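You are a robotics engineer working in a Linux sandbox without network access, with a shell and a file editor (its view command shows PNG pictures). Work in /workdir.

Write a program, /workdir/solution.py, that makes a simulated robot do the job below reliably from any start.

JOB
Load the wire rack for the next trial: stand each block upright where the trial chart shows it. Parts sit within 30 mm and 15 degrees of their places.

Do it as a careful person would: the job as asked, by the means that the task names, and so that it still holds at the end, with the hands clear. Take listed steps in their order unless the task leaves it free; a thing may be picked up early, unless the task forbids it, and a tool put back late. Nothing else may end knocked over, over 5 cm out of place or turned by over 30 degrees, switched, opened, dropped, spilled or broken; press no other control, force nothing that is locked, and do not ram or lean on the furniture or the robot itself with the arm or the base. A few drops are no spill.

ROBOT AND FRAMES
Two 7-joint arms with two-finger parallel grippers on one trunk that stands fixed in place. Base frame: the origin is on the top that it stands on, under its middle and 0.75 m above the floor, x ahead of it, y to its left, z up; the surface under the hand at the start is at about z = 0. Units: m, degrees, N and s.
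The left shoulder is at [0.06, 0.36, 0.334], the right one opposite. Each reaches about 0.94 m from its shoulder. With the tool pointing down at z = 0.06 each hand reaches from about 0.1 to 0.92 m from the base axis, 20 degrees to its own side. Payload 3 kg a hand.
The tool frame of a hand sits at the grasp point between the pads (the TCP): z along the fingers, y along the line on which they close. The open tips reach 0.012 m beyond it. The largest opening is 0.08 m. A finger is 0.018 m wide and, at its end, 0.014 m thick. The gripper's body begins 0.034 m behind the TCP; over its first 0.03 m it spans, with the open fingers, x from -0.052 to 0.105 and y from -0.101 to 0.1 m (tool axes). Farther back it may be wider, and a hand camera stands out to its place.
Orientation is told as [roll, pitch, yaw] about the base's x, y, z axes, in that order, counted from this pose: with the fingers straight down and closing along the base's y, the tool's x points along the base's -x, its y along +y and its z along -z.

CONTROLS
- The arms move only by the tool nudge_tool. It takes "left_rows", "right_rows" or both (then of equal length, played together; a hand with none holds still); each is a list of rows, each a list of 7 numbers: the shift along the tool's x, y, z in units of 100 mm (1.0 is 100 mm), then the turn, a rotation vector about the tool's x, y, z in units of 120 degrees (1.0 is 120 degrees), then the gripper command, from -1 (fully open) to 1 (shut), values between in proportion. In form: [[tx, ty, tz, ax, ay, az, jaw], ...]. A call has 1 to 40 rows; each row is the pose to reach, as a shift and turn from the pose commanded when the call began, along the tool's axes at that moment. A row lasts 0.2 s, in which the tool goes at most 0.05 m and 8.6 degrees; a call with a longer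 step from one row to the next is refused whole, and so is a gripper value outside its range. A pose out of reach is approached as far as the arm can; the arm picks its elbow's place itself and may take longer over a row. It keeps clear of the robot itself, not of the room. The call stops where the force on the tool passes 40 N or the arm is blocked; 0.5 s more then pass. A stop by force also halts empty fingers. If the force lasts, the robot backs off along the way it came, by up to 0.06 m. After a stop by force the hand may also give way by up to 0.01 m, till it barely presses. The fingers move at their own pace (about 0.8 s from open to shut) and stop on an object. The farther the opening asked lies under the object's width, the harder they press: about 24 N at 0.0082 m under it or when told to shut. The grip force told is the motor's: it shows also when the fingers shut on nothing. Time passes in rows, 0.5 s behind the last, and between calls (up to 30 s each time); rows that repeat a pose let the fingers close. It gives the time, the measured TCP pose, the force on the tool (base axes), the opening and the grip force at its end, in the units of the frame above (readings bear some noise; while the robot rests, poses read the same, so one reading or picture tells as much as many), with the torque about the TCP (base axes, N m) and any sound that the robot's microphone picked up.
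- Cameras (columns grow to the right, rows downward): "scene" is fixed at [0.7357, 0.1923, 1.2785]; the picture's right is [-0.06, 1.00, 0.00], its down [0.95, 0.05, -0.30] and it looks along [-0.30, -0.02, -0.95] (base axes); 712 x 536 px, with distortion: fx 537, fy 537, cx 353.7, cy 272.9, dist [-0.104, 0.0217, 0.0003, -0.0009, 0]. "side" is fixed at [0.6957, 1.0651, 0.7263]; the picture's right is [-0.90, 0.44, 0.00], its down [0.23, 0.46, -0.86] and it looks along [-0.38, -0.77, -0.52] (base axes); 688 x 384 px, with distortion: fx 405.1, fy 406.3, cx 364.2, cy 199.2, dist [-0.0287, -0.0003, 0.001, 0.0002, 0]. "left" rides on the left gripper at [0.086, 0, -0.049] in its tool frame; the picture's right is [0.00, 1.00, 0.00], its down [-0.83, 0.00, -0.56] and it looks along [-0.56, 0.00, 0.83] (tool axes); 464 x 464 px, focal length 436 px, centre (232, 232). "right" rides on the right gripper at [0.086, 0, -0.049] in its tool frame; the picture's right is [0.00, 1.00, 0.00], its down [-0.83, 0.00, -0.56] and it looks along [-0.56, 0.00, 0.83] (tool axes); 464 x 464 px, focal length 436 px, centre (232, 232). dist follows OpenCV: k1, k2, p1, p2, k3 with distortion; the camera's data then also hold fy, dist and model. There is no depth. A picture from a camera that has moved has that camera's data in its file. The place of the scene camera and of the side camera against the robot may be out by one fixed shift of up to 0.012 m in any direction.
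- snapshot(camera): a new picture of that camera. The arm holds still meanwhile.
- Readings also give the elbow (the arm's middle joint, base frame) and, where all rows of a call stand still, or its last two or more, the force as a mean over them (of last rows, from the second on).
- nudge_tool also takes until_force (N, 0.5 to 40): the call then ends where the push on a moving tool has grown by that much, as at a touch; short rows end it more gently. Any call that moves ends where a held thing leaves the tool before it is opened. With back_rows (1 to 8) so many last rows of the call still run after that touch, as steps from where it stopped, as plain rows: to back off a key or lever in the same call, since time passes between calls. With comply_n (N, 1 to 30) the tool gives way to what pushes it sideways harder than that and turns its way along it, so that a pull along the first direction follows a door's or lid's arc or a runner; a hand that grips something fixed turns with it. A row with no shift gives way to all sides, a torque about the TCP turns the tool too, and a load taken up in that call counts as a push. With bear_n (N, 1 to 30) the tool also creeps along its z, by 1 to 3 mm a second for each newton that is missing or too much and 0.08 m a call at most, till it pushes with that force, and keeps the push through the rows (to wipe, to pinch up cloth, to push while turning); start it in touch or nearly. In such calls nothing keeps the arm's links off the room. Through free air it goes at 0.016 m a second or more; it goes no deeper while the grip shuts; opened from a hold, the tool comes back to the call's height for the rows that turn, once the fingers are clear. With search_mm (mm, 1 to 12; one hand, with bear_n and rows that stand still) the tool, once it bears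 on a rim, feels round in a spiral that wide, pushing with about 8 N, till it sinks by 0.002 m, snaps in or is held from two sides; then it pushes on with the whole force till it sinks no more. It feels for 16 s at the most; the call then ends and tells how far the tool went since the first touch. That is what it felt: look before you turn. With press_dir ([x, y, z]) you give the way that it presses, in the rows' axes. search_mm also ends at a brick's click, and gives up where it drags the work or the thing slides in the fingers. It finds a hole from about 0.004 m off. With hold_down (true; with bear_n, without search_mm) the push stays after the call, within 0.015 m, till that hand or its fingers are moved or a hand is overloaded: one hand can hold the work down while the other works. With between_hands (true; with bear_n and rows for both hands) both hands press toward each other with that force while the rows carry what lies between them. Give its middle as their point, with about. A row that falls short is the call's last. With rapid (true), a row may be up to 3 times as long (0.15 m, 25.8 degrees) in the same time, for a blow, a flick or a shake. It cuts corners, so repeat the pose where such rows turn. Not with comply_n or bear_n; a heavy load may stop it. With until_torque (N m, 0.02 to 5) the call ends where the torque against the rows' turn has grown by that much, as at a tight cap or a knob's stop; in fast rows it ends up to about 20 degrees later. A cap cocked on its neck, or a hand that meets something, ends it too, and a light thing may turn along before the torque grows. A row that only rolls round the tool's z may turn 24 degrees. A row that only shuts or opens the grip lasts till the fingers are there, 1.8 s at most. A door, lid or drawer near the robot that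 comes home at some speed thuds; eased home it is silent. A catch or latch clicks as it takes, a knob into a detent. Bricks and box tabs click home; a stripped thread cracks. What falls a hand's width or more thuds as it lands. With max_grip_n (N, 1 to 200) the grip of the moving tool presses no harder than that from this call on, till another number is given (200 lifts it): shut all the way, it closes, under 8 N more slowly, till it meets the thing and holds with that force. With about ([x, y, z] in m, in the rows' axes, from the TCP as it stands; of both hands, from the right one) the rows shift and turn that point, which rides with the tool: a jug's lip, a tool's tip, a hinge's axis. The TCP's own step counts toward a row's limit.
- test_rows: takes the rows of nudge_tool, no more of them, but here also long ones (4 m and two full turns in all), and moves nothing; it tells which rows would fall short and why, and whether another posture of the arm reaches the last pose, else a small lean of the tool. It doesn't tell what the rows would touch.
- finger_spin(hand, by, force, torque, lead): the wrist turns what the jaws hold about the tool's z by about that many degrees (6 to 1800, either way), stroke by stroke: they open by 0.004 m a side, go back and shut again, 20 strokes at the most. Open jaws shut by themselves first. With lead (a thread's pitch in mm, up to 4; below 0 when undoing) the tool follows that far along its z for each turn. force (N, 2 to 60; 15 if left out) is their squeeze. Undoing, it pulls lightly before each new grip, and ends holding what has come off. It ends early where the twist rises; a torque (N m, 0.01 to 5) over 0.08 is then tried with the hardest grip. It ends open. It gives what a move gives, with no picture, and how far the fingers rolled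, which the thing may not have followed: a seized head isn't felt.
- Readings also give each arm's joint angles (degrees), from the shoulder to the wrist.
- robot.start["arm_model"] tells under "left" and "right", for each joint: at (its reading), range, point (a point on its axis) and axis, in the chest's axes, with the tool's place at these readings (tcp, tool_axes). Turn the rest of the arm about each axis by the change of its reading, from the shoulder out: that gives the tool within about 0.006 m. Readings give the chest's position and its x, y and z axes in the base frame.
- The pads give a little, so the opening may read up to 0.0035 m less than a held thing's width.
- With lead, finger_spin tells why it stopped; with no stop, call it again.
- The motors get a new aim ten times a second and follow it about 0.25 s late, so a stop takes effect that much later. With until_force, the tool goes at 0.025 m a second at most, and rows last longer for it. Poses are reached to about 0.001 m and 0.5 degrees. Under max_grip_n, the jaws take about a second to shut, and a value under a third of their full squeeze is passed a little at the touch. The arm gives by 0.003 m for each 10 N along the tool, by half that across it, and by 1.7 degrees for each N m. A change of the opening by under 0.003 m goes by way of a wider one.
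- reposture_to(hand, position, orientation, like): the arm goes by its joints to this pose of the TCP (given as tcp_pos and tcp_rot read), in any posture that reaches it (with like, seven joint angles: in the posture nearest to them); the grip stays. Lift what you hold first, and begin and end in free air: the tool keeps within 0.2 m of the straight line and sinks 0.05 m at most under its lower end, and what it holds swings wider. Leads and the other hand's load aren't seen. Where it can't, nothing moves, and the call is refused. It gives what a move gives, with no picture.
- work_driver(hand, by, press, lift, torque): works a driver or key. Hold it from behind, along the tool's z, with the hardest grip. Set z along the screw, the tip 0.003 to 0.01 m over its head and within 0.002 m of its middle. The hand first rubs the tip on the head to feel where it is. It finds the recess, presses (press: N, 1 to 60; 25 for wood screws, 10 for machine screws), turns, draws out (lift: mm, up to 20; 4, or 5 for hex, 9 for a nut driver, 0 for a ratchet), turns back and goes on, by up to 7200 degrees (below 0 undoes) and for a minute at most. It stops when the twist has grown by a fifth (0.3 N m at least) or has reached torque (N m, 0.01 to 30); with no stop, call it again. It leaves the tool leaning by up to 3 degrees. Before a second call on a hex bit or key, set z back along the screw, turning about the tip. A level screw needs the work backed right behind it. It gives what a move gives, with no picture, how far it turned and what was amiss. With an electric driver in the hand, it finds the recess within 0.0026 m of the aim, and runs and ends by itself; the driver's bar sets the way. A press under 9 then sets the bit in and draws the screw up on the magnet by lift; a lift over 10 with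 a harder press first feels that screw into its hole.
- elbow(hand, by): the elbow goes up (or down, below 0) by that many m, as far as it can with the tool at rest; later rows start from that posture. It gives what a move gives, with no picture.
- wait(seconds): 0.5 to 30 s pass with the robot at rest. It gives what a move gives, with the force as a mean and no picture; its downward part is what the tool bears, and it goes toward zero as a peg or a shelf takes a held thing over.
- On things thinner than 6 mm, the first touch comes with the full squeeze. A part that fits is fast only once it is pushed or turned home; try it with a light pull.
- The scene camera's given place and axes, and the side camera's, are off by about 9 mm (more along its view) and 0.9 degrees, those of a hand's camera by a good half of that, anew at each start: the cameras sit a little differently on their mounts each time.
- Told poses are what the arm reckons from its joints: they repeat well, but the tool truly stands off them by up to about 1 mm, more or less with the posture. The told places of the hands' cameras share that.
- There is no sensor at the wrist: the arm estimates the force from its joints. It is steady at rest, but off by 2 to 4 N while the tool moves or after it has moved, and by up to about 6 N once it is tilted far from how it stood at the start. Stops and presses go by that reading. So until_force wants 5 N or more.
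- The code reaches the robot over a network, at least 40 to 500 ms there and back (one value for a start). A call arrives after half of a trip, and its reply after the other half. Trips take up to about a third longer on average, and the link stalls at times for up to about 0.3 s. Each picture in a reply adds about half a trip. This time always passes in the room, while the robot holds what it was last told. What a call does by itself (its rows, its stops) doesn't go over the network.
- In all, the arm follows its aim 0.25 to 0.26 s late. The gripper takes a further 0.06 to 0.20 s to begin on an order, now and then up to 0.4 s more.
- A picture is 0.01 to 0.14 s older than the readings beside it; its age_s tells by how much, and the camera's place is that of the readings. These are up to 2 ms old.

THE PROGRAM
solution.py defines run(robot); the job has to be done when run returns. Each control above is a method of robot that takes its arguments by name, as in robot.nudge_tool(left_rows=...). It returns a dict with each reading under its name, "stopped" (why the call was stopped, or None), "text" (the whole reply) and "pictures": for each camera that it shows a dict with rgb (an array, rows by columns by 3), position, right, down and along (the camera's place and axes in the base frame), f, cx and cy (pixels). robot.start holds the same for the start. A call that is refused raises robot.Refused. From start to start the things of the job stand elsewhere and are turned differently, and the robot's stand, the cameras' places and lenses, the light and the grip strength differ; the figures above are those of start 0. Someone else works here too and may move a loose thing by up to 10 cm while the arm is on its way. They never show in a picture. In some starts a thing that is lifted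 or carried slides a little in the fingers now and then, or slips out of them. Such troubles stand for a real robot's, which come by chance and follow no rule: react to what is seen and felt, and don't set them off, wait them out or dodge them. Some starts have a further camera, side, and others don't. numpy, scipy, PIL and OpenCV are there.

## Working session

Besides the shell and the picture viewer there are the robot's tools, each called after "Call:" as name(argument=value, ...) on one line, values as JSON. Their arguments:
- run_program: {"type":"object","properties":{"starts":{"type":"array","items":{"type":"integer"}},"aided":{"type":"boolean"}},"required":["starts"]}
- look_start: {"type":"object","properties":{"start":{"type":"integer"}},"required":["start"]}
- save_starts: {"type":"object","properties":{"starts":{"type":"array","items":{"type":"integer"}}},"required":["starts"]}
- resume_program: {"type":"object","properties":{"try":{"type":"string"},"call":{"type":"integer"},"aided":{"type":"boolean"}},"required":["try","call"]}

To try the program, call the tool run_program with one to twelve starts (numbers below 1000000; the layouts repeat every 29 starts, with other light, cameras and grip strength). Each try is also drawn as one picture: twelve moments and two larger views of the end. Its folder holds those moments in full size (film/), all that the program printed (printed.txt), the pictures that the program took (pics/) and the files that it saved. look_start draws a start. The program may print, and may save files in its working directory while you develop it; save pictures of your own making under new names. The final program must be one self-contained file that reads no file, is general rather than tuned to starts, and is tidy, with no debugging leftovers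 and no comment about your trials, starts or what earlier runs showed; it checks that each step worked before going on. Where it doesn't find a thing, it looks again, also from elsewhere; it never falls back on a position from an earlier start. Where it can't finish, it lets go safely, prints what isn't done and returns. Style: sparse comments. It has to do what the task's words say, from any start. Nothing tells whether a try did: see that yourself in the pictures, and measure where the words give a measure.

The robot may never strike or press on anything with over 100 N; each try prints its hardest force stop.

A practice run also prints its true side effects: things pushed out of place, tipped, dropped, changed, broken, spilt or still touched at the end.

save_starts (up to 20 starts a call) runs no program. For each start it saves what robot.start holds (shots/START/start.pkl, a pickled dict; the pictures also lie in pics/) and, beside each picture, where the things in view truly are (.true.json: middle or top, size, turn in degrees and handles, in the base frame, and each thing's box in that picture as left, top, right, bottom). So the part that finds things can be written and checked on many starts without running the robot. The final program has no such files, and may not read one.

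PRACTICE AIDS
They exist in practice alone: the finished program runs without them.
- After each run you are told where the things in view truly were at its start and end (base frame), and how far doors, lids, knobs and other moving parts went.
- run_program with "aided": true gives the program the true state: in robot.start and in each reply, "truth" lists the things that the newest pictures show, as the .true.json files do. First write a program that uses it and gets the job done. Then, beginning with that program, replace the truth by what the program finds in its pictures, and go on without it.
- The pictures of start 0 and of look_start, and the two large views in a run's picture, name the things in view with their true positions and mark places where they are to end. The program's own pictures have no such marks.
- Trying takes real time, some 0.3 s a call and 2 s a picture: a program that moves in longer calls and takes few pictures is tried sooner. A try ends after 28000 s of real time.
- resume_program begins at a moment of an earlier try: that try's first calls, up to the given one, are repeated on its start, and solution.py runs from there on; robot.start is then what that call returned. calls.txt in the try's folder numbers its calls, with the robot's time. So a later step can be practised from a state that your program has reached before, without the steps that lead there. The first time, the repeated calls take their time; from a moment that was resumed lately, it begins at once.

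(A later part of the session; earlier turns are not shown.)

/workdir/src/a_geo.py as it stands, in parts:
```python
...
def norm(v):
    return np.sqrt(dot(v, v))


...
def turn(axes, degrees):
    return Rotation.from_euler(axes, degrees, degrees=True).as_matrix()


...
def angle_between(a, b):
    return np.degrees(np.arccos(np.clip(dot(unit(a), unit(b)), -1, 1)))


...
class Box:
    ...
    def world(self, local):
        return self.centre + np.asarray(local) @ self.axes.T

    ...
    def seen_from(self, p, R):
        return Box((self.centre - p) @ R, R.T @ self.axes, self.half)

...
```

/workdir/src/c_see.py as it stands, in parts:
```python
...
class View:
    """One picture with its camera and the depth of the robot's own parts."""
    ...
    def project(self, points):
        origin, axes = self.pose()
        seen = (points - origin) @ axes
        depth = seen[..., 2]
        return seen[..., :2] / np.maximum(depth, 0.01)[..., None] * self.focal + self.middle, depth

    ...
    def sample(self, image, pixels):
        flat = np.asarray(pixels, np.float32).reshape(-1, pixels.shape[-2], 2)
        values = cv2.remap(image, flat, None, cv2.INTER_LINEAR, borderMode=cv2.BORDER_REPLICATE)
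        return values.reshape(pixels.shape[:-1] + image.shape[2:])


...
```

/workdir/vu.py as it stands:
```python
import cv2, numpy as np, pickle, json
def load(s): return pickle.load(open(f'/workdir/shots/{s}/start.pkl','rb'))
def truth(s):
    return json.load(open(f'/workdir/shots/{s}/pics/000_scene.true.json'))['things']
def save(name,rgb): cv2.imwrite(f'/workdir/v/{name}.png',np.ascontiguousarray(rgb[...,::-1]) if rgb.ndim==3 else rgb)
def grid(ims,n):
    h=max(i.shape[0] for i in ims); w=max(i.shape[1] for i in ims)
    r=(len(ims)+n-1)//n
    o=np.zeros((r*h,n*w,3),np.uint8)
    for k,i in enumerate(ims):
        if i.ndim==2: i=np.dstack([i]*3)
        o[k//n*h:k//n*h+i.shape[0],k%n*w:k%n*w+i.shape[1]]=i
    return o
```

View /workdir/v/a.png

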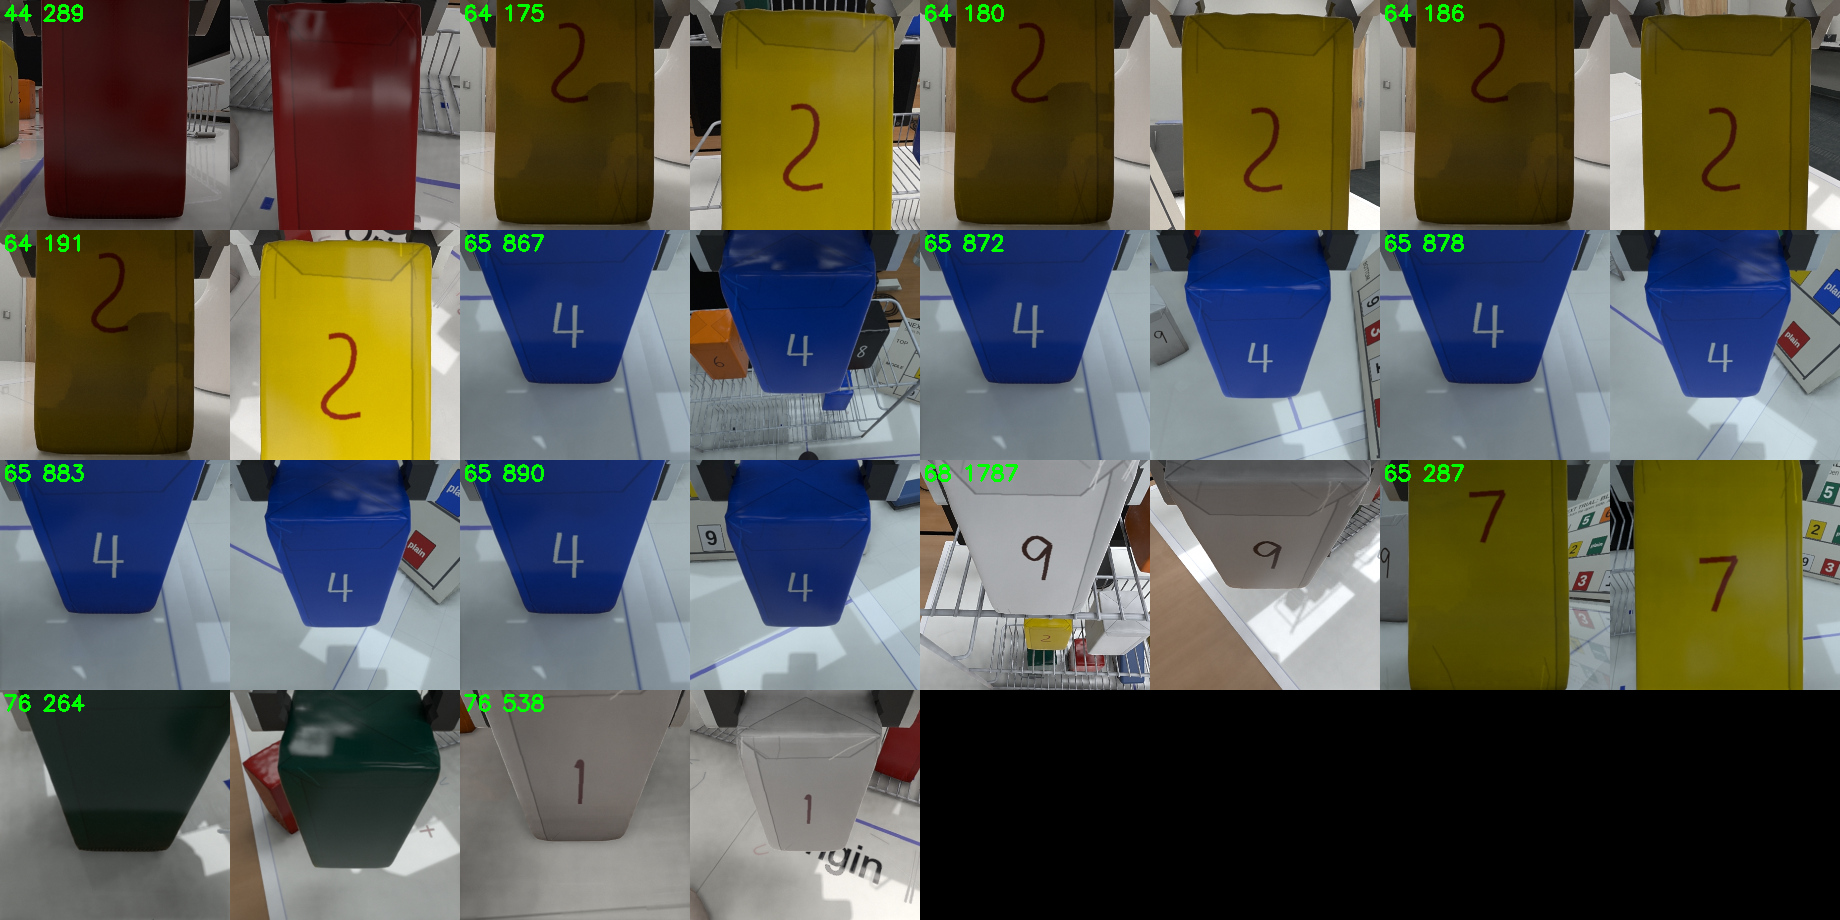

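```bash
cd /workdir; cat > t78.py <<'E'
from dev import *
P=pickle.load(open('t77.pkl','rb'))
def marks(rgb):
    log=cv2.GaussianBlur(np.log(rgb.astype(np.float32)+25),(0,0),0.9)
    small=cv2.pyrDown(log.mean(-1))
    ink=small-cv2.medianBlur(np.clip(small*45,0,255).astype(np.uint8),15)/45
    return cv2.GaussianBlur(cv2.Sobel(cv2.GaussianBlur(small,(0,0),1.2),cv2.CV_32F,0,2),(0,0),1.0)
R=[]
for x in P:
    a,b=marks(x['a']),marks(x['b'])
    sc=cv2.matchTemplate(b[:,76:156],a[90:222,82:150],cv2.TM_CCOEFF_NORMED).max(1)
    still=sc[84:97].max(); moved=sc[:72].max(); R.append((moved-still,still,moved,90-sc[:72].argmax(),x))
R.sort(key=lambda r:-r[0])
for r in R[:24]: x=r[-1]; print(np.round(r[:4],2),x['s'],x['n'],x['k'],x['c0'].round(),x['d'].round())
print()
for r in R[24:]:
    x=r[-1]
    if norm(x['d'])>5: print(np.round(r[:4],2),x['s'],x['n'],x['k'],x['c0'].round(),x['d'].round())
for plain in (0,1): print(np.percentile([r[1] for r in R if norm(r[-1]['d'])<3 and (r[-1]['k'] in(5,7,11))==plain],[0,2,5,10,25,50]).round(2))
E
python t78.py
```

```text
[ 0.88  0.01  0.89 66.  ] 65 287 6 [20. -0. 28.] [21. -0. 10.]
[ 0.43  0.03  0.47 89.  ] 64 186 4 [19.  0. 27.] [25. -0. 12.]
[ 0.4   0.04  0.44 68.  ] 65 883 0 [ 0. -0. 29.] [-0.  0. 27.]
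[ 0.37  0.05  0.42 30.  ] 65 872 0 [ 0. -0. 29.] [ 1.  0. 27.]
[ 0.35  0.01  0.36 38.  ] 69 192 0 [-1. -0. 28.] [ 0. -0.  1.]
[ 0.35  0.03  0.38 90.  ] 64 180 4 [19.  0. 27.] [25. -1. 13.]
[ 0.35  0.04  0.39 68.  ] 65 878 0 [ 0. -0. 29.] [-0. -0. 27.]
[ 0.35  0.12  0.47 23.  ] 65 867 0 [ 0. -0. 29.] [-1.  0. 21.]
[ 0.34  0.07  0.41 46.  ] 62 548 0 [ 6.  0. 32.] [-0. -0. -1.]
[ 0.33  0.03  0.36 64.  ] 76 264 5 [ 0.  0. 29.] [ 1. -0. 31.]
[ 0.33  0.06  0.39 67.  ] 65 890 0 [ 0. -0. 29.] [-0.  1. 27.]
[ 0.3   0.03  0.33 42.  ] 64 138 0 [ 6. -0. 32.] [1. 0. 0.]
[ 0.28  0.02  0.3  60.  ] 68 273 5 [ 8. -0. 34.] [-0.  1.  0.]
[ 0.24  0.32  0.56 89.  ] 64 175 4 [19.  0. 27.] [26. -1. 11.]
[ 0.22  0.05  0.26 59.  ] 62 403 11 [11.  0. 31.] [-1. -0.  0.]
[ 0.21  0.06  0.28 63.  ] 68 552 0 [ 9. -0. 31.] [ 0. -0.  0.]
[ 0.2   0.08  0.28 46.  ] 62 368 0 [ 6. -0. 32.] [ 0. -0.  1.]
[ 0.19  0.1   0.29 69.  ] 76 436 0 [ 8.  0. 30.] [ 0. -1.  1.]
[ 0.16  0.05  0.21 85.  ] 68 1177 11 [20.  0. 28.] [-1.  1. -0.]
[ 0.14  0.04  0.17 59.  ] 68 1279 5 [ 7. -0. 33.] [-1. -0.  0.]
[ 0.12  0.39  0.51 88.  ] 64 191 4 [19.  0. 27.] [26.  0. 10.]
[ 0.12  0.09  0.21 35.  ] 66 277 11 [20.  0. 28.] [-0.  0.  0.]
[ 0.11  0.22  0.33 73.  ] 64 259 0 [-1. -1. 28.] [-0.  0.  1.]
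[ 0.09  0.07  0.16 55.  ] 68 1081 10 [17.  1. 29.] [ 0. -1. -0.]

[ 0.09  0.02  0.11 27.  ] 44 289 11 [19.  0. 28.] [21. -1. 17.]
[ 0.02  0.18  0.19 35.  ] 76 538 10 [-0. -0. 26.] [-5.  1. 28.]
[-0.31  0.41  0.09 49.  ] 68 1787 0 [-0. -0. 29.] [-8.  0. -2.]
[0.01 0.07 0.16 0.67 0.91 0.96]
[0.02 0.04 0.05 0.06 0.07 0.11]
```

```bash
cd /workdir; cat > t79.py <<'E'
from dev import *
P=pickle.load(open('t77.pkl','rb')); R=[]
for x in P:
    t=x['t0']
    if t['tilt']>8: continue
    lv=np.eye(3) if t['centre'][2]<0.055 and t['tilt']<2 else turn('y',3.9)
    b=Box(t['centre'],lv@turn('z',t['yaw']),np.array(t['size'])/2).seen_from(x['p0'],x['R0'])
    pic=lambda rgb:dict(f=436,cx=232,cy=232,position=CAMERA_AT,right=CAMERA_AXES[:,0],down=CAMERA_AXES[:,1],along=CAMERA_AXES[:,2],rgb=rgb)
    A,B=View('left',pic(x['a']),x['mount']),View('left',pic(x['b']),x['mount'])
    foot=min((b.world(np.array(d)*b.half) for d in((1,0,-1),(-1,0,-1),(0,1,-1),(0,-1,-1))),key=lambda p:norm(p-CAMERA_AT))
    pts=foot+np.linspace(-0.015,0.015,11)[:,None,None]*np.array([0,1,0])+np.linspace(-0.006,0.008,29)[:,None]*b.axes[:,2]
    out=[]
    for v in(A,B):
        px,d=v.project(pts); im=v.sample(v.log,px); g=np.median(norm(im[:,4:]-im[:,:-4]),0); out.append(g.max())
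    R.append((out[1],out[0],A.project(foot)[0][1],angle_between(b.axes[:,2],-UP),x))
R.sort(key=lambda r:r[0])
for r in R[:22]: x=r[-1]; print(np.round(r[:4],3),x['s'],x['n'],x['k'],x['c0'].round(),x['d'].round())
print()
for r in R[22:]:
    x=r[-1]
    if norm(x['d'])>5: print(np.round(r[:4],3),x['s'],x['n'],x['k'],x['c0'].round(),x['d'].round())
print(np.percentile([r[2] for r in R if r[3]>50],[0,5,25,50,100]))
E
python t79.py
```

```text
[  0.      0.    -57.634  56.963] 65 112 7 [23. -0. 29.] [-0.  0.  0.]
[  0.      0.001 -78.291  56.601] 65 628 5 [23.  1. 29.] [-0. -1.  0.]
[  0.      0.    -61.722  57.   ] 76 887 5 [22. -0. 27.] [ 2.  1. -0.]
[  0.      0.    -69.043  56.6  ] 65 1214 5 [22. -0. 28.] [1. 1. 0.]
[  0.      0.001 -77.612  57.319] 44 121 7 [22. -2. 27.] [0. 1. 0.]
[  0.      0.    -49.471  56.8  ] 70 227 6 [23. -0. 26.] [-0. -0.  0.]
[  0.      0.001 -60.259  58.2  ] 44 393 6 [22. -1. 28.] [-0.  1.  0.]
[  0.      0.001 -71.499  58.099] 76 779 5 [23. -0. 26.] [ 1. -0.  1.]
[  0.001   0.001 -76.556  57.102] 76 386 5 [21.  1. 27.] [-0. -1. -0.]
[  0.001   0.001 -50.438  57.001] 74 305 11 [21.  0. 28.] [ 1. -1.  0.]
[  0.001   0.001 -59.851  56.6  ] 62 211 5 [23. -0. 27.] [0. 1. 0.]
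[  0.001   0.001 -58.677  56.701] 70 204 5 [21. -0. 29.] [-2.  1.  1.]
[  0.001   0.001 -50.99   53.   ] 68 232 11 [22. -0. 27.] [-0.  1. -0.]
[  0.001   0.001 -65.142  57.2  ] 68 1124 11 [23. -0. 27.] [-1.  1.  0.]
[  0.001   0.002 -70.126  60.8  ] 76 242 11 [24.  0. 25.] [-0. -1.  1.]
[   0.001    0.001 -100.124   61.167] 74 122 7 [26.  0. 26.] [-0. -1.  1.]
[  0.001   0.001 -91.111  61.375] 68 125 7 [24. -0. 28.] [0. 0. 0.]
[  0.001   0.001 -61.227  57.006] 70 108 7 [21. -2. 29.] [ 0.  0. -0.]
[  0.001   0.001 -77.815  56.9  ] 44 176 5 [22.  0. 28.] [ 1. -1. -0.]
[  0.001   0.004 -65.142  57.67 ] 69 172 7 [24. -0. 28.] [0. 0. 1.]
[  0.002   0.004 -53.627  57.001] 62 335 5 [23.  0. 26.] [ 1. -1.  0.]
[   0.002    0.001 -106.22    61.166] 76 115 7 [24. -0. 25.] [ 0. -0. -1.]

[  0.007   0.615 162.142   0.64 ] 76 538 10 [-0. -0. 26.] [-5.  1. 28.]
[  0.014   0.982 153.659   0.894] 65 872 0 [ 0. -0. 29.] [ 1.  0. 27.]
[  0.016   0.982 153.659   0.894] 65 878 0 [ 0. -0. 29.] [-0. -0. 27.]
[  0.017   0.597 151.49    0.351] 68 1787 0 [-0. -0. 29.] [-8.  0. -2.]
[  0.018   0.982 153.659   0.894] 65 883 0 [ 0. -0. 29.] [-0.  0. 27.]
[  0.022   0.902 139.482   0.316] 76 264 5 [ 0.  0. 29.] [ 1. -0. 31.]
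[ 0.023  1.556 11.311 56.8  ] 64 175 4 [19.  0. 27.] [26. -1. 11.]
[  0.024   0.982 153.659   0.894] 65 867 0 [ 0. -0. 29.] [-1.  0. 21.]
[ 0.028  1.556 11.311 56.8  ] 64 186 4 [19.  0. 27.] [25. -0. 12.]
[ 0.033  1.937 16.195 52.9  ] 44 289 11 [19.  0. 28.] [21. -1. 17.]
[  0.034   0.982 153.659   0.894] 65 890 0 [ 0. -0. 29.] [-0.  1. 27.]
[ 0.057  1.556 11.311 56.8  ] 64 191 4 [19.  0. 27.] [26.  0. 10.]
[ 0.062  1.556 11.311 56.8  ] 64 180 4 [19.  0. 27.] [25. -1. 13.]
[  0.1     0.098 -11.931  57.201] 65 287 6 [20. -0. 28.] [21. -0. 10.]
[-106.2205  -75.5448  -38.7655  -18.7511  478.1084]
```

```bash
cd /workdir; cat runs/01[345]*/log.txt | grep ' down ' | awk '{print $4}' | python -c "
import sys,numpy as np
v=np.array([float(x) for x in sys.stdin]); print(len(v)); print(np.sort(v)[:25]); print(np.sort(v)[-25:]); print(np.percentile(v,[5,25,50,75,95]))"; grep -B3 -A3 -h ' down -[4-9]' runs/01[345]*/log.txt | cut -c1-150 | head -70
```

```text
343
[-5.8 -4.3 -2.4 -2.1 -1.7 -1.7 -1.7 -1.6 -1.6 -1.5 -1.5 -1.4 -1.3 -1.3
 -1.2 -1.2 -1.2 -1.2 -1.1 -1.1 -1.1 -1.  -1.  -1.  -1. ]
[  4.1   4.8   5.    5.1   5.7   6.4  14.7  17.5  21.   21.4  23.4  23.8
  26.8  27.1  27.3  27.5  27.6  27.7  27.8  27.9  30.6  32.7 103.3 103.6
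 104.6]
[-1.19 -0.3   0.5   1.3  17.22]
182 t459   down 27.9 0.0549
188 nudge_tool ['lower', 'move', 'command'] {'until_force': 10} stopped in row 9 (left hand): the force on the tool changed by as much as was asked; t
188 t474   down 27.7 0.0547
194 t495   down -4.3 0.0547
198 t502 review [array([0.3492, 0.0988, 0.05  ])]
214 t526  reviewed 12 [1, 4, 5, 6, 8, 9, 10, 11] [0.521 0.002 0.5  ]
215 t534 == 4r lean 57 price 0 from [ 0.172 -0.16   0.028] cpu 102
--
246 t598 == 6r lean 70 staging price 0 from [0.309 0.077 0.026] cpu 136
269 t654   down 2.7 0.0519
272 t660 == 6r lean 57 price 0 from [ 0.174 -0.571  0.051] cpu 146
290 t722   down -5.8 0.0546
294 t739 == 8l lean 61 price 0 from [ 0.218 -0.41   0.051] cpu 154
312 nudge_tool ['deliver', 'move', 'command'] {} stopped in row 8 (left hand): the held thing left the tool; the commanded pose is now the measured on
313 t788   !! The block for place 1 of the bottom shelf: stopped in row 8 (left hand): the held thing left the tool; the commanded pose is now the mea
```

```bash
cd /workdir; ls; wc -l src/*.py; cat src/h_job.py
```

```text
__pycache__
base.py
build.py
dev.py
e1.py
e2.py
e3.py
e4.py
final.py
harness.py
kin.py
labels.pkl
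lg.sh
o0.txt
o1.txt
o2.txt
pics
rec.py
runs
s1.txt
s2.txt
shots
sim.py
sol_survey.py
solution.py
src
src_bak1
src_bak2
st3.pkl
st9.pkl
start0
sub.py
survey_poses.py
t1.py
t10.py
t11.py
t12.py
t13.py
t14.py
t15.py
t16.py
t17.py
t18.py
t19.py
t2.py
t20.py
t21.py
t22.py
t23.py
t24.py
t25.py
t26.py
t27.py
t28.py
t29.py
t3.py
t30.py
t31.py
t32.py
t33.pkl
t33.py
t34.py
t35.py
t36.py
t37.py
t4.py
t40.py
t41.py
t42.py
t43.py
t44.py
t45.py
t46.py
t47.py
t48.pkl
t48.py
t49.pkl
t49.py
t5.py
t50.py
t51.py
t52.py
t53.pkl
t53.py
t54.py
t55.py
t56.pkl
t56.py
t57.py
t58.py
t59.py
t6.py
t60.py
t61.py
t62.py
t63.py
t64.py
t65.py
t66.py
t67.py
t67_0.pkl
t67_1.pkl
t68.py
t69.py
t69_0.pkl
t69_1.pkl
t7.py
t70.py
t71.py
t72.py
t73.py
t74.py
t75.py
t76.py
t77.pkl
t77.py
t78.py
t79.py
t8.py
t9.py
v
vu.py
   147 src/a_geo.py
   142 src/b_arm.py
   300 src/c_see.py
   141 src/d_rack.py
   117 src/d_read.py
   313 src/e_plan.py
   113 src/f_body.py
   329 src/g_bench.py
   384 src/h_job.py
  1986 total
# ---------------------------------------------------------------- the job

MOST_MOVES, MOST_TRIES, MOST_MISHAPS = 8, 16, 30
# the opening beyond the block's width, the hand's shift and turn against its faces, price
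GRIPS = [(0.022, 0, 0, 0), (0.013, 0, 0, 0.5)]
SHIFTED_GRIPS = [(0.02, 0.005, 0, 1), (0.02, -0.005, 0, 1), (0.026, 0.008, 0, 1.5), (0.026, -0.008, 0, 1.5)]
SKEW_GRIPS = [(0.026, way * aside, way * twist, price) for aside, twist, price in ((0, 10, 2), (-0.004, 10, 2.5), (0, 20, 3))
              for way in (1, -1)]
STANDING_LEANS = (0, 25, -25, 57, 45, -55, -70, 70)
LAYING_LEANS = (90, -90, 65, -65, 120, -120, 135, -135, 40, -40, 155, -155)


def grip_pose(block, lean):
    """The tool's pose on a block, leaning by some degrees from the block's top toward its -x side."""
    slant, end = min(abs(lean), 180 - abs(lean)), 1 if abs(lean) <= 90 else -1
    x = np.interp(slant, (0, 25, 55, 60, 90), (0, 0.006, 0.011, 0.012, 0.004)) * -np.sign(lean)
    down = np.interp(slant, (0, 25, 60, 90), (0.022, 0.018, 0.018, 0.045))
    return block.world((x, 0, end * (block.half[2] - down))), block.axes @ turn("y", -lean) @ TOOL_DOWN


def holding(place, load):
    """The tool's pose at which a load stands in a place."""
    R = place.axes @ load.axes.T
    return place.centre - R @ load.centre, R


class Pick:
    """A grip on one face of a block, and the ways to it."""

    def __init__(self, block, face, goal, opening, price):
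        self.block, self.face, self.goal, self.opening, self.price = block, face, goal, opening, price
        self.arm, self.load = goal.mover.arm, goal.mover.load

    def landed(self, place):
        """The block's pose once it is set down in a place."""
        return Block(place.centre, place.axes @ turn("z", -90 * self.face), place.level, self.block.half).settled()


class Drop:
    """A place for a load, and the ways to it."""

    def __init__(self, place, goal, price):
        self.place, self.goal, self.price = place, goal, price
        self.cost = price + goal.effort.min()


def by_cost(transfers):
    return sorted(transfers, key=lambda transfer: transfer[0])[:2]


class Job(Bench):
    def __init__(self, robot):
        super().__init__(robot)
        self.moves, self.tries, self.mishaps, self.false_alarms = Counter(), Counter(), Counter(), Counter()
        self.urgent = set()

    def shelter(self, block):
        """The share of the ways from a block that should lead backward before they rise."""
        if block.level in self.rack.shelves[1:]:
            return 1
        return 0.5 * (block.level is TABLE and self.rack.distance(block.centre) < 0.07)

    def in_place(self, block):
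        shelf = self.rack.shelves[block.slot // 4]
        x, y, _ = shelf.local(block.centre) - (0, SLOT_PITCH * (1.5 - block.slot % 4), 0)
        yaw = angle_between(block.axes[:, 0], shelf.axes[:, 0]) % 90
        return block.level is shelf and block.upright() and np.hypot(x, y) < 0.023 and min(yaw, 90 - yaw) < 11

    def shows_number(self, block, axes):
        """Whether a block in the rack with these axes has its number in front; waived once it has been moved often."""
        x, y, _ = self.rack.axes[:, 0] @ axes
        return block.numbered[round(np.arctan2(y, x) / (np.pi / 2)) % 4] or self.tries[block.slot] >= 3

    # -------- choosing what to move

    def slot_places(self, slot, half):
        """Poses in which a block is in a slot, each with a price. The outer ones leave the hand room at the posts."""
        shelf, across = self.rack.shelves[slot // 4], (1.5 - slot % 4) / 1.5
        if slot < 4:
            ways = [(SLOT_DEPTH, 0.15, yaw, 0) for yaw in (0, 90, -90)]
        elif abs(across) == 1:
            ways = [(SLOT_DEPTH, 0.141, 5, 0), (SLOT_DEPTH, 0.137, 0, 0.5), (-0.011, 0.137, 0, 2)]
        else:
            ways = [(SLOT_DEPTH, 0.141, 0, 0), (-0.01, 0.141, 0, 1.5), (-0.01, 0.141, 5, 2), (-0.01, 0.141, -5, 2),
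                    (SLOT_DEPTH, 0.12, 0, 2.5), (SLOT_DEPTH, 0.165, 0, 2.5)]
        return [(Block(shelf.world((x, y * across, half[2])), shelf.axes @ turn("z", yaw * np.sign(across)), shelf, half),
                 price) for x, y, yaw, price in ways]

    def best_drop(self, mover, places, count=40):
        """The cheapest of some places for a load, or None."""
        best, others = None, [b for b in mover.room.boxes if isinstance(b, Block)]
        for place, price in places:
            if (not best or price + 1.5 < best.cost) and all(gap_between(place, b) > 0.003 for b in others):
                opening = 2 * place.half[:2].max() + 0.01
                goal = station(mover, *holding(place, mover.load), place, opening, self.shelter(place), count=count)
                if goal and (not best or price + goal.effort.min() < best.cost):
                    best = Drop(place, goal, price)
        return best

    def picks(self, mover, block, grips, faces=range(4)):
        """For each of some faces of a block, the first of some grips that works."""
        for face in faces:
            for extra, aside, twist, price in grips:
                held = block.turned("z", 90 * face)
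                opening = min(2 * held.half[1] + extra, OPEN)
                held = Box(held.world((0, aside, 0)), held.axes @ turn("z", twist))
                goal = station(mover, *holding(held, mover.load), block, opening, self.shelter(block), True)
                if goal:
                    yield Pick(block, face, goal, opening, price)
                    break

    def mover_for(self, arm, room, block, lean):
        return Mover(arm, room, block.seen_from(*grip_pose(block, lean)))

    def transfer(self, pick, drop):
        pick.goal.lead_to(drop.goal)
        price = pick.price + drop.price + (pick.arm not in self.busy) + 2 * self.mishaps[pick.block.slot, pick.arm]
        return price + pick.goal.effort.min(), pick, drop

    def slot_drops(self, arm, room, block):
        """Drops that set a block in its slot, one for each lean of the hand."""
        from_above = block.slot < 4 and block.upright() and self.shelter(block) < 1
        for lean in (0, 25) if from_above else (57, 61, 53):
            drop = self.best_drop(self.mover_for(arm, room, block, lean), self.slot_places(block.slot, block.half))
            if drop:
                yield drop

    def direct(self, block):
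        """Transfers of a block straight to its slot, and the drops that can set it there."""
        room, transfers, able = self.room(without=block), [], []
        grips = GRIPS + SHIFTED_GRIPS * (block.level is not TABLE)
        for arm in self.arms:
            for drop in self.slot_drops(arm, room, block):
                able.append(drop)
                faces = [k for k in range(4) if self.shows_number(block, drop.place.axes @ turn("z", -90 * k))]
                own = [self.transfer(pick, drop) for pick in self.picks(drop.goal.mover, block, grips, faces)]
                transfers += own
                if any(cost < 9 for cost, _, _ in own):
                    break
        return transfers, sorted(able, key=lambda drop: drop.cost)

    def lanes(self, but):
        """The table in front of the bottom slots that are still to fill."""
        return [self.rack.shelves[2].part((-0.25, y - 0.11, 0), (-0.06, y + 0.11, 0.1))
                for b in self.blocks if b is not but and b.slot >= 8 and not self.in_place(b)
                for y in [0.094 * (9.5 - b.slot)]]

    def free_spots(self, block, count, lying=False):
        """Random places on the table with room round them, each with a price."""
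        middle, lanes, spots = self.rack.centre[1], self.lanes(block), []
        others = self.besides(block) + self.fixed.boxes[:-1]
        awkward = [b for b in self.besides(block) if b.slot in self.urgent or not b.upright()]
        for x, y in RANDOM.uniform((0.14, middle - 0.6), (0.44, min(middle + 0.5, 0.75)), (count, 2)):
            axes = turn("yz", (90, RANDOM.uniform(0, 360)) if lying else (0, RANDOM.uniform(-100, 100)))
            spot = Block((x, y, 0), axes, TABLE, block.half).settled()
            if (min(b.distance(spot.centre) for b in others) > (0.1 if lying else 0.08)
                    and all(b.distance(spot.centre) > 0.16 for b in awkward)):
                in_lanes = sum(gap_between(spot, lane) < 0 for lane in lanes)
                spots.append((spot, 1.5 * in_lanes + 2 * norm(spot.centre - block.centre)))
        return sorted(spots, key=lambda s: s[1])

    def any_picks(self, room, block, leans):
        picks = []
        for grips in (GRIPS, SHIFTED_GRIPS + SKEW_GRIPS):
            for lean in leans:
                if len(picks) < (3 if block.upright() else 6):
                    picks += [pick for arm in self.arms
                              for pick in self.picks(self.mover_for(arm, room, block, lean), block, grips)]
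            if picks:
                break
        return picks

    def stepping_stones(self, room, block, able, lying):
        """Spots on the table, the best first, each with the turn that one of some drops gives a block taken from it."""
        stones = []
        for spot, price in self.free_spots(block, 300, lying):
            for drop in able[:3]:
                mover = Mover(drop.goal.mover.arm, room, drop.goal.mover.load)
                goal = station(mover, *holding(spot, mover.load), spot, OPEN, self.shelter(spot), True, 12)
                if goal:
                    goal.lead_to(drop.goal)
                    stones.append((price + drop.price + goal.effort.min(), spot, drop.place.axes @ spot.axes.T))
                    break
            if not able:
                stones.append((price, spot, None))
            if len(stones) % 10 == 0:
                yield from sorted(stones, key=lambda stone: stone[0])
                stones = []
        yield from sorted(stones, key=lambda stone: stone[0])

    def staging(self, block, able=(), lying=False):
        """Transfers of a block to a spot on the table, if possible one from which it can go on to its slot."""
        room = self.room(without=block)
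        picks = self.any_picks(room, block, LAYING_LEANS if lying else STANDING_LEANS)
        for _, spot, onward in itertools.islice(self.stepping_stones(room, block, able, lying), 20 * bool(picks)):
            transfers = []
            for mover, place in itertools.product({pick.goal.mover for pick in picks},
                                                  [spot.turned("z", a) for a in (0, 90, -90, 180)]):
                fitting = [pick for pick in picks if pick.goal.mover is mover
                           and (lying or not able or self.shows_number(block, onward @ pick.landed(place).axes))]
                drop = fitting and self.best_drop(mover, [(place, 0)], 12)
                transfers += [(pick.price + pick.goal.effort.min() + drop.cost, pick, drop) for pick in fitting if drop]
            if transfers:
                best = {pick.arm: (pick, drop) for _, pick, drop in sorted(transfers, key=lambda t: -t[0])}
                return [self.transfer(*pair) for pair in best.values()]
        return []

    def clearing(self, block, able):
        """Transfers that take away a neighbour which keeps the hand from a block or from its slot."""
        spot = block.centre if able else self.slot_places(block.slot, block.half)[0][0].centre
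        near = sorted((b for b in self.besides(block) if norm((b.centre - spot) * (1, 1, 2)) < 0.22),
                      key=lambda b: norm(b.centre - spot))
        for count in range(len(near) + 1):
            room = Room([b for b in self.besides(block) if b not in near[:count]], base=self.fixed)
            if (self.any_picks(room, block, STANDING_LEANS + LAYING_LEANS * (not block.upright())) if able else
                    any(next(self.slot_drops(arm, room, block), None) for arm in self.arms)):
                self.urgent.add(block.slot)
                for neighbour in reversed(near[:count]):
                    if self.movable(neighbour):
                        yield from by_cost(self.staging(neighbour, self.direct(neighbour)[1]))
                return

    def movable(self, block):
        return (self.moves[block.slot] < MOST_MOVES and self.tries[block.slot] < MOST_TRIES
                and self.mishaps.total() < MOST_MISHAPS)

    def options(self):
        """Possible next transfers, the best first. Blocks that have fallen or are astray in the rack come first."""
        waiting = sorted((b for b in self.blocks if not self.in_place(b) and self.movable(b)),
                         key=lambda b: (b.level is TABLE, b.slot // 4, b.slot % 4 in (1, 2), b.slot))
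        strays = [b for b in waiting if b.level is not TABLE or not b.upright() or b.slot in self.urgent]
        for group in (strays, [b for b in waiting if b not in strays]):
            able = {}
            for block in group:
                transfers, able[block] = self.direct(block)
                yield from by_cost(transfers)
            in_way = {b: b.level is not TABLE or not b.upright() or any(gap_between(b, lane) < 0 for lane in self.lanes(b))
                      for b in group}
            for block in sorted(group, key=lambda b: (self.moves[b.slot], not able[b], not in_way[b])):
                if able[block] or in_way[block]:
                    yield from by_cost(self.staging(block, able[block]))
                if not block.upright():
                    yield from by_cost(self.staging(block, able[block], lying=True))
            for block in group:
                yield from self.clearing(block, able[block])

    # -------- moving a block

    def step(self):
        """Tries one transfer. Returns False if there is none left to try."""
        for _, pick, drop in self.options():
            arm = pick.arm
            self.park(self.body.other(arm))
            pick.goal.mover = Mover(arm, self.room(arm))
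            drop.goal.mover = Mover(arm, self.room(arm, pick.block), pick.load)
            fetch = route(pick.goal.mover, self.body.posture(arm), pick.goal)
            carry = fetch and route(drop.goal.mover, fetch.root().q, drop.goal)
            if carry:
                self.carry_out(pick, drop, fetch, carry)
                return True
        return False

    def carry_out(self, pick, drop, fetch, carry):
        """Moves a block. After any trouble it frees the hand and looks again."""
        arm, block = pick.arm, pick.block
        self.busy.add(arm)
        self.tries[block.slot] += 1
        try:
            self.take(pick, fetch)
            self.deliver(pick, drop, carry)
        except Halted as trouble:
            print(f"The block for {slot_name(block.slot)}: {trouble}")
            self.mishaps[block.slot, arm] += 1
            known = block.centre
            spot = self.body.pose(arm)[0] if self.body.jaw[arm.name] == 1 else known
            self.set_aside(pick)
            self.review([] if self.rack.distance(spot) < 0 else [np.r_[spot[:2], 0.05]])
            unmoved = any(b.slot == block.slot and norm(b.centre - known) < 0.004 for b in self.blocks)
            self.false_alarms[block.slot] = (self.false_alarms[block.slot] + 1) * unmoved

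    def check(self, block, arm):
        """Halts if the hand's camera does not show a block where it should be."""
        views = [self.body.view(arm)]
        seen = self.refit(block, views)
        if (not seen or seems_moved(block, seen, views)) and self.false_alarms[block.slot] < 2:
            raise Halted("it is not seen where it should be")

    def take(self, pick, fetch):
        """Watches a block while reaching for it, and lifts it."""
        body, arm, block = self.body, pick.arm, pick.block
        body.grip(arm, pick.opening)
        P, R = body.travel(pick.goal, fetch)
        try:
            for leg, options in ((slice(-2, 7, -1), {}), (slice(7, None, -1), {"until_force": 10})):
                self.check(block, arm)
                body.move(arm, P[leg], R[leg], 0.02, **options)
            body.grip(arm, 0)
            self.blocks.remove(block)
            if not body.holds(arm):
                body.grip(arm, pick.opening)
                raise Halted("the fingers missed it")
            self.dev('shut', arm)
        finally:
            body.back_out(arm, P, R)

    def deliver(self, pick, drop, carry=None):
        body, arm, block, place = self.body, pick.arm, pick.block, drop.place
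        P, R = body.travel(drop.goal, carry)
        self.dev('carried', arm)
        try:
            body.move(arm, P[:9:-1], R[:9:-1], 0.02)
            body.check_hold(arm)
            self.lower(arm, P[9::-1], R[9::-1], place.level.axes[:, 2])
            block.put(pick.landed(place))
            block.level = place.level
            self.blocks.append(block)
            self.moves[block.slot] += 1
            self.false_alarms[block.slot] = 0
        finally:
            body.back_out(arm, P, R)
        self.check(block, arm)

    def lower(self, arm, P, R, up):
        """Takes a load along the last of its way till it stands, and lets go."""
        with suppress(Halted):
            self.body.move(arm, [*P[:-1], P[-1] + 0.008 * up], R, 0.02, until_force=10)
            self.body.move(arm, [P[-1] - 0.007 * up], R[-1:], 0.0012, until_force=6)
        miss = self.body.pose(arm)[0] - P[-1]
        self.dev('down', arm, miss @ up)
        if not self.body.holds(arm):
            raise Halted("it has left the hand")
        if miss @ up > 0.04 or norm(np.cross(miss, up)) > 0.006:
            raise Halted("something is in its way")
        self.body.grip(arm, self.body.gap(arm) + 0.012)

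    def set_aside(self, pick):
        """Stands or lays a block that is still in the hand on the table."""
        arm = pick.arm
        for lying in (False, False, True) * 2:
            if self.body.holds(arm):
                spots = [(spot.turned("z", a), price) for spot, price in self.free_spots(pick.block, 150, lying)[:25]
                         for a in (0, 180)]
                drop = self.best_drop(Mover(arm, self.room(arm), pick.load), spots, 12)
                with suppress(Halted):
                    drop and self.deliver(pick, drop)
        if self.body.holds(arm):
            p, R = self.body.pose(arm)
            with suppress(Halted):
                self.body.move(arm, [p * (1, 1, 0)], [R], 0.005, until_force=8)
            self.body.grip(arm, OPEN)
            with suppress(Halted):
                self.body.move(arm, [p], [R], 0.02)
        self.body.grip(arm, OPEN)

    def dev(self, tag, arm, *a):
        pass

    def unfilled(self):
        return sorted(set(range(len(TILES))) - {b.slot for b in self.blocks if self.in_place(b)})

    def work(self):
        """Fills the rack, and looks it over till it is right. Returns what is not done."""
        if not self.survey():
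            return ["the rack or the chart was not found, so no block was moved"]
        idle_rounds = 0
        while self.unfilled() and idle_rounds < 3:
            before = self.tries.total()
            while self.step():
                pass
            self.review()
            idle_rounds += self.tries.total() == before
        return [f"{slot_name(slot)} is not filled as the chart shows" for slot in self.unfilled()]


def slot_name(slot):
    return f"place {slot % 4 + 1} of the {('top', 'middle', 'bottom')[slot // 4]} shelf"


def run(robot):
    job = Job(robot)
    undone = job.work()
    for arm in job.arms:
        job.park(arm)
    print("Not done: " + "; ".join(undone) if undone else "All blocks stand where the chart shows them.")
```

```bash
cd /workdir; cat src/f_body.py; cat harness.py; cat build.py; cat sub.py; cat lg.sh
```

```text
# ---------------------------------------------------------------- driving the robot

class Halted(Exception):
    """A move or a step of the work ended before it was done."""


class Body:
    def __init__(self, robot):
        self.robot, self.state = robot, robot.start
        self.arms = {name: Arm(name, robot.start) for name in SIDES}
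        self.mounts = {name: np.zeros(6) for name in SIDES}
        self.jaw, self.firm_gap = dict.fromkeys(SIDES, -1.0), dict.fromkeys(SIDES, OPEN)

    def other(self, arm):
        return self.arms[SIDES[arm.name == "left"]]

    def posture(self, arm):
        return arm.posture(self.state[arm.name + "_joint angles"])

    def pose(self, arm):
        return np.array(self.state[arm.name + "_tcp_pos"]), turn("xyz", self.state[arm.name + "_tcp_rot"]) @ TOOL_DOWN

    def gap(self, arm):
        return self.state[arm.name + "_finger_gap"]

    def balls(self, arm, hand=True):
        p, R = self.pose(arm)
        balls = list(zip(arm.balls(*arm.frames(self.posture(arm))), BALL_RADII))
        return balls + list(zip(p + arm.hand_balls[:, :3] @ R.T, arm.hand_balls[:, 3])) * hand

    def command(self, control, **arguments):
        try:
            self.state = getattr(self.robot, control)(**arguments)
        except self.robot.Refused as refusal:
            raise Halted(str(refusal)) from refusal

    def move(self, arm, P, R, pace=0.045, **options):
        """Takes the tool through some poses, by at most `pace` metres a row."""
        poses = [self.pose(arm)]
        for p1, R1 in zip(P, R):
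            p0, R0 = poses[-1]
            twist = to_rotvec(R0.T @ R1)
            count = int(max(norm(p1 - p0) / pace, norm(twist) / min(0.14, 5 * pace))) + 1
            poses += [(p0 + t * (p1 - p0), R0 @ from_rotvec(t * twist)) for t in np.arange(1, count + 1) / count]
        for first in range(1, len(poses), 38):
            p0, R0 = self.pose(arm)
            rows = [[*((p - p0) @ R0 * 10).tolist(), *(np.degrees(to_rotvec(R0.T @ r)) / 120).tolist(), self.jaw[arm.name]]
                    for p, r in poses[first:first + 38]]
            self.command("nudge_tool", **{arm.name + "_rows": rows}, **options)
            if self.state["stopped"] or norm(self.pose(arm)[0] - poses[first:first + 38][-1][0]) > 0.006:
                raise Halted(self.state["stopped"] or "the arm fell short")

    def back_out(self, arm, P, R):
        """Follows a path to its outer end, from wherever on it the tool is."""
        for _ in range(3):
            ahead = min(norm(P - self.pose(arm)[0]).argmin() + 1, len(P) - 1)
            with suppress(Halted):
                return self.move(arm, P[ahead:], R[ahead:], 0.02)

    def grip(self, arm, opening):
        jaw = float(1 - 2 * np.clip(opening / OPEN, 0, 1))
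        if jaw != self.jaw[arm.name]:
            self.jaw[arm.name] = jaw
            self.command("nudge_tool", **{arm.name + "_rows": [[0, 0, 0, 0, 0, 0, jaw]] * 2})
            self.firm_gap[arm.name] = self.gap(arm)

    def holds(self, arm):
        return self.jaw[arm.name] == 1 and abs(self.gap(arm) - 2 * BLOCK_HALF[0]) < 0.011

    def check_hold(self, arm):
        """Halts if a load is lost or has slid toward its end, which lets the pads close a little more."""
        if not self.holds(arm):
            raise Halted("it has left the hand")
        if self.gap(arm) < self.firm_gap[arm.name] - 0.00025:
            self.firm_gap[arm.name] = self.gap(arm)
            raise Halted("it has slid in the fingers")

    def swivel(self, arm, q):
        by = float(arm.elbow_height(q) - arm.elbow_height(self.posture(arm)))
        self.command("elbow", hand=arm.name, by=by + 0.004 * float(np.sign(by)))

    def view(self, arm):
        picture = self.robot.snapshot(camera=arm.name)["pictures"][arm.name]
        balls, boxes = [], []
        for a in self.arms.values():
            balls += self.balls(a, hand=False)
            boxes += [b.carried(*self.pose(a)) for b in a.hand(self.gap(a))] + a.column
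        return View(arm.name, picture, self.mounts[arm.name], balls, boxes)

    def travel(self, goal, node=None):
        """Brings the tool to the outer end of one of a goal's paths, and returns that path."""
        mover, arm, shortfalls = goal.mover, goal.mover.arm, 0
        for _ in range(24):
            if mover.load:
                self.check_hold(arm)
            q = self.posture(arm)
            if not node or not leads_in(mover, goal, q, node, 0.75):
                node = route(mover, q, goal) or route(mover, q, goal)
            if not node:
                break
            if not node.parent:
                return goal.P[node.which], goal.R[node.which]
            try:
                if node.swivel:
                    self.swivel(arm, node.parent.q)
                else:
                    self.move(arm, *arm.tool(node.track[-2::-1]))
                node = node.parent
            except Halted:
                node, goal.tree, shortfalls = None, None, shortfalls + 1
                if self.state["stopped"] or shortfalls > 2:
                    raise
        raise Halted("no way found")
import sys,os,time
sys.path.insert(0,'/workdir')
from rec import *
class J(Job):
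    def log(s,*a): print(s.body.robot.n,f"t{s.body.state['time_s']:.0f}",*a,file=s.body.robot.log)
    def dev(s,tag,arm,*a):
        if tag=='down': s.log('  down',round(a[0]*1000,1),s.body.gap(arm))
        else: s.dev_hand=tag; s.body.view(arm); s.dev_hand=None
    def carry_out(s,p,d,*a):
        s.log(f"== {p.block.slot}{p.arm.name[0]} lean {angle_between(p.load.axes[:,2],-UP):.0f}{'' if d.place.level is not TABLE else ' staging'} price {p.price} from {p.block.centre.round(3)} cpu {time.process_time():.0f}"); super().carry_out(p,d,*a)
    def review(s,*a):
        s.log('review',*a); super().review(*a); s.log(' reviewed',len(s.blocks),s.unfilled(),s.rack.place.round(3))
    def refit(s,b,views):
        r=super().refit(b,views)
        if r is None: s.log('  gone',b.slot,b.centre.round(3))
        return r
def run(robot):
    r=Rec(robot); j=J(r); r.job=j; import dev
    dev.print=lambda *a:j.log('  !!',*a)
    try:
        u=j.work()
        for a in j.arms: j.park(a)
        print(f"rss {__import__('resource').getrusage(0).ru_maxrss//1024}",'undone',j.unfilled(),'moves',sum(j.moves.values()),'mishaps',sum(j.mishaps.values()),f'cpu {time.process_time():.0f}')
    except Exception: j.log(traceback.format_exc()); print('EXC')
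import glob,re
s=''
for f in sorted(glob.glob('/workdir/src/*.py')): s+=open(f).read().rstrip('\n')+'\n\n\n'
s=re.sub(r"    def dev\(self, tag, arm, \*a\):\n        pass\n\n",'',s)
s=re.sub(r" *self\.dev\(.*\n",'',s)
assert 'dev(' not in s
open('/workdir/final.py','w').write(s.rstrip('\n')+'\n')
def sub(path,old,new,n=1):
    path='/workdir/src/'+[f for f in __import__('os').listdir('/workdir/src') if f.startswith(path)][0]
    s=open(path).read(); assert s.count(old)>=1,(path,old); open(path,'w').write(s.replace(old,new) if n==0 else s.replace(old,new,n))
grep -h '^[0-9]* t[0-9]' runs/$1/log.txt | grep -v ' down ' | sed 's/The block for //; s/price//; s/lean //; s/ cpu.*//; s/ of the//; s/ shelf//; s/stopped in row.*hand)://; s/array//; s/  */ /g; s/, / /g; s/it is not seen where it should be/unseen/' | cut -c1-90
```

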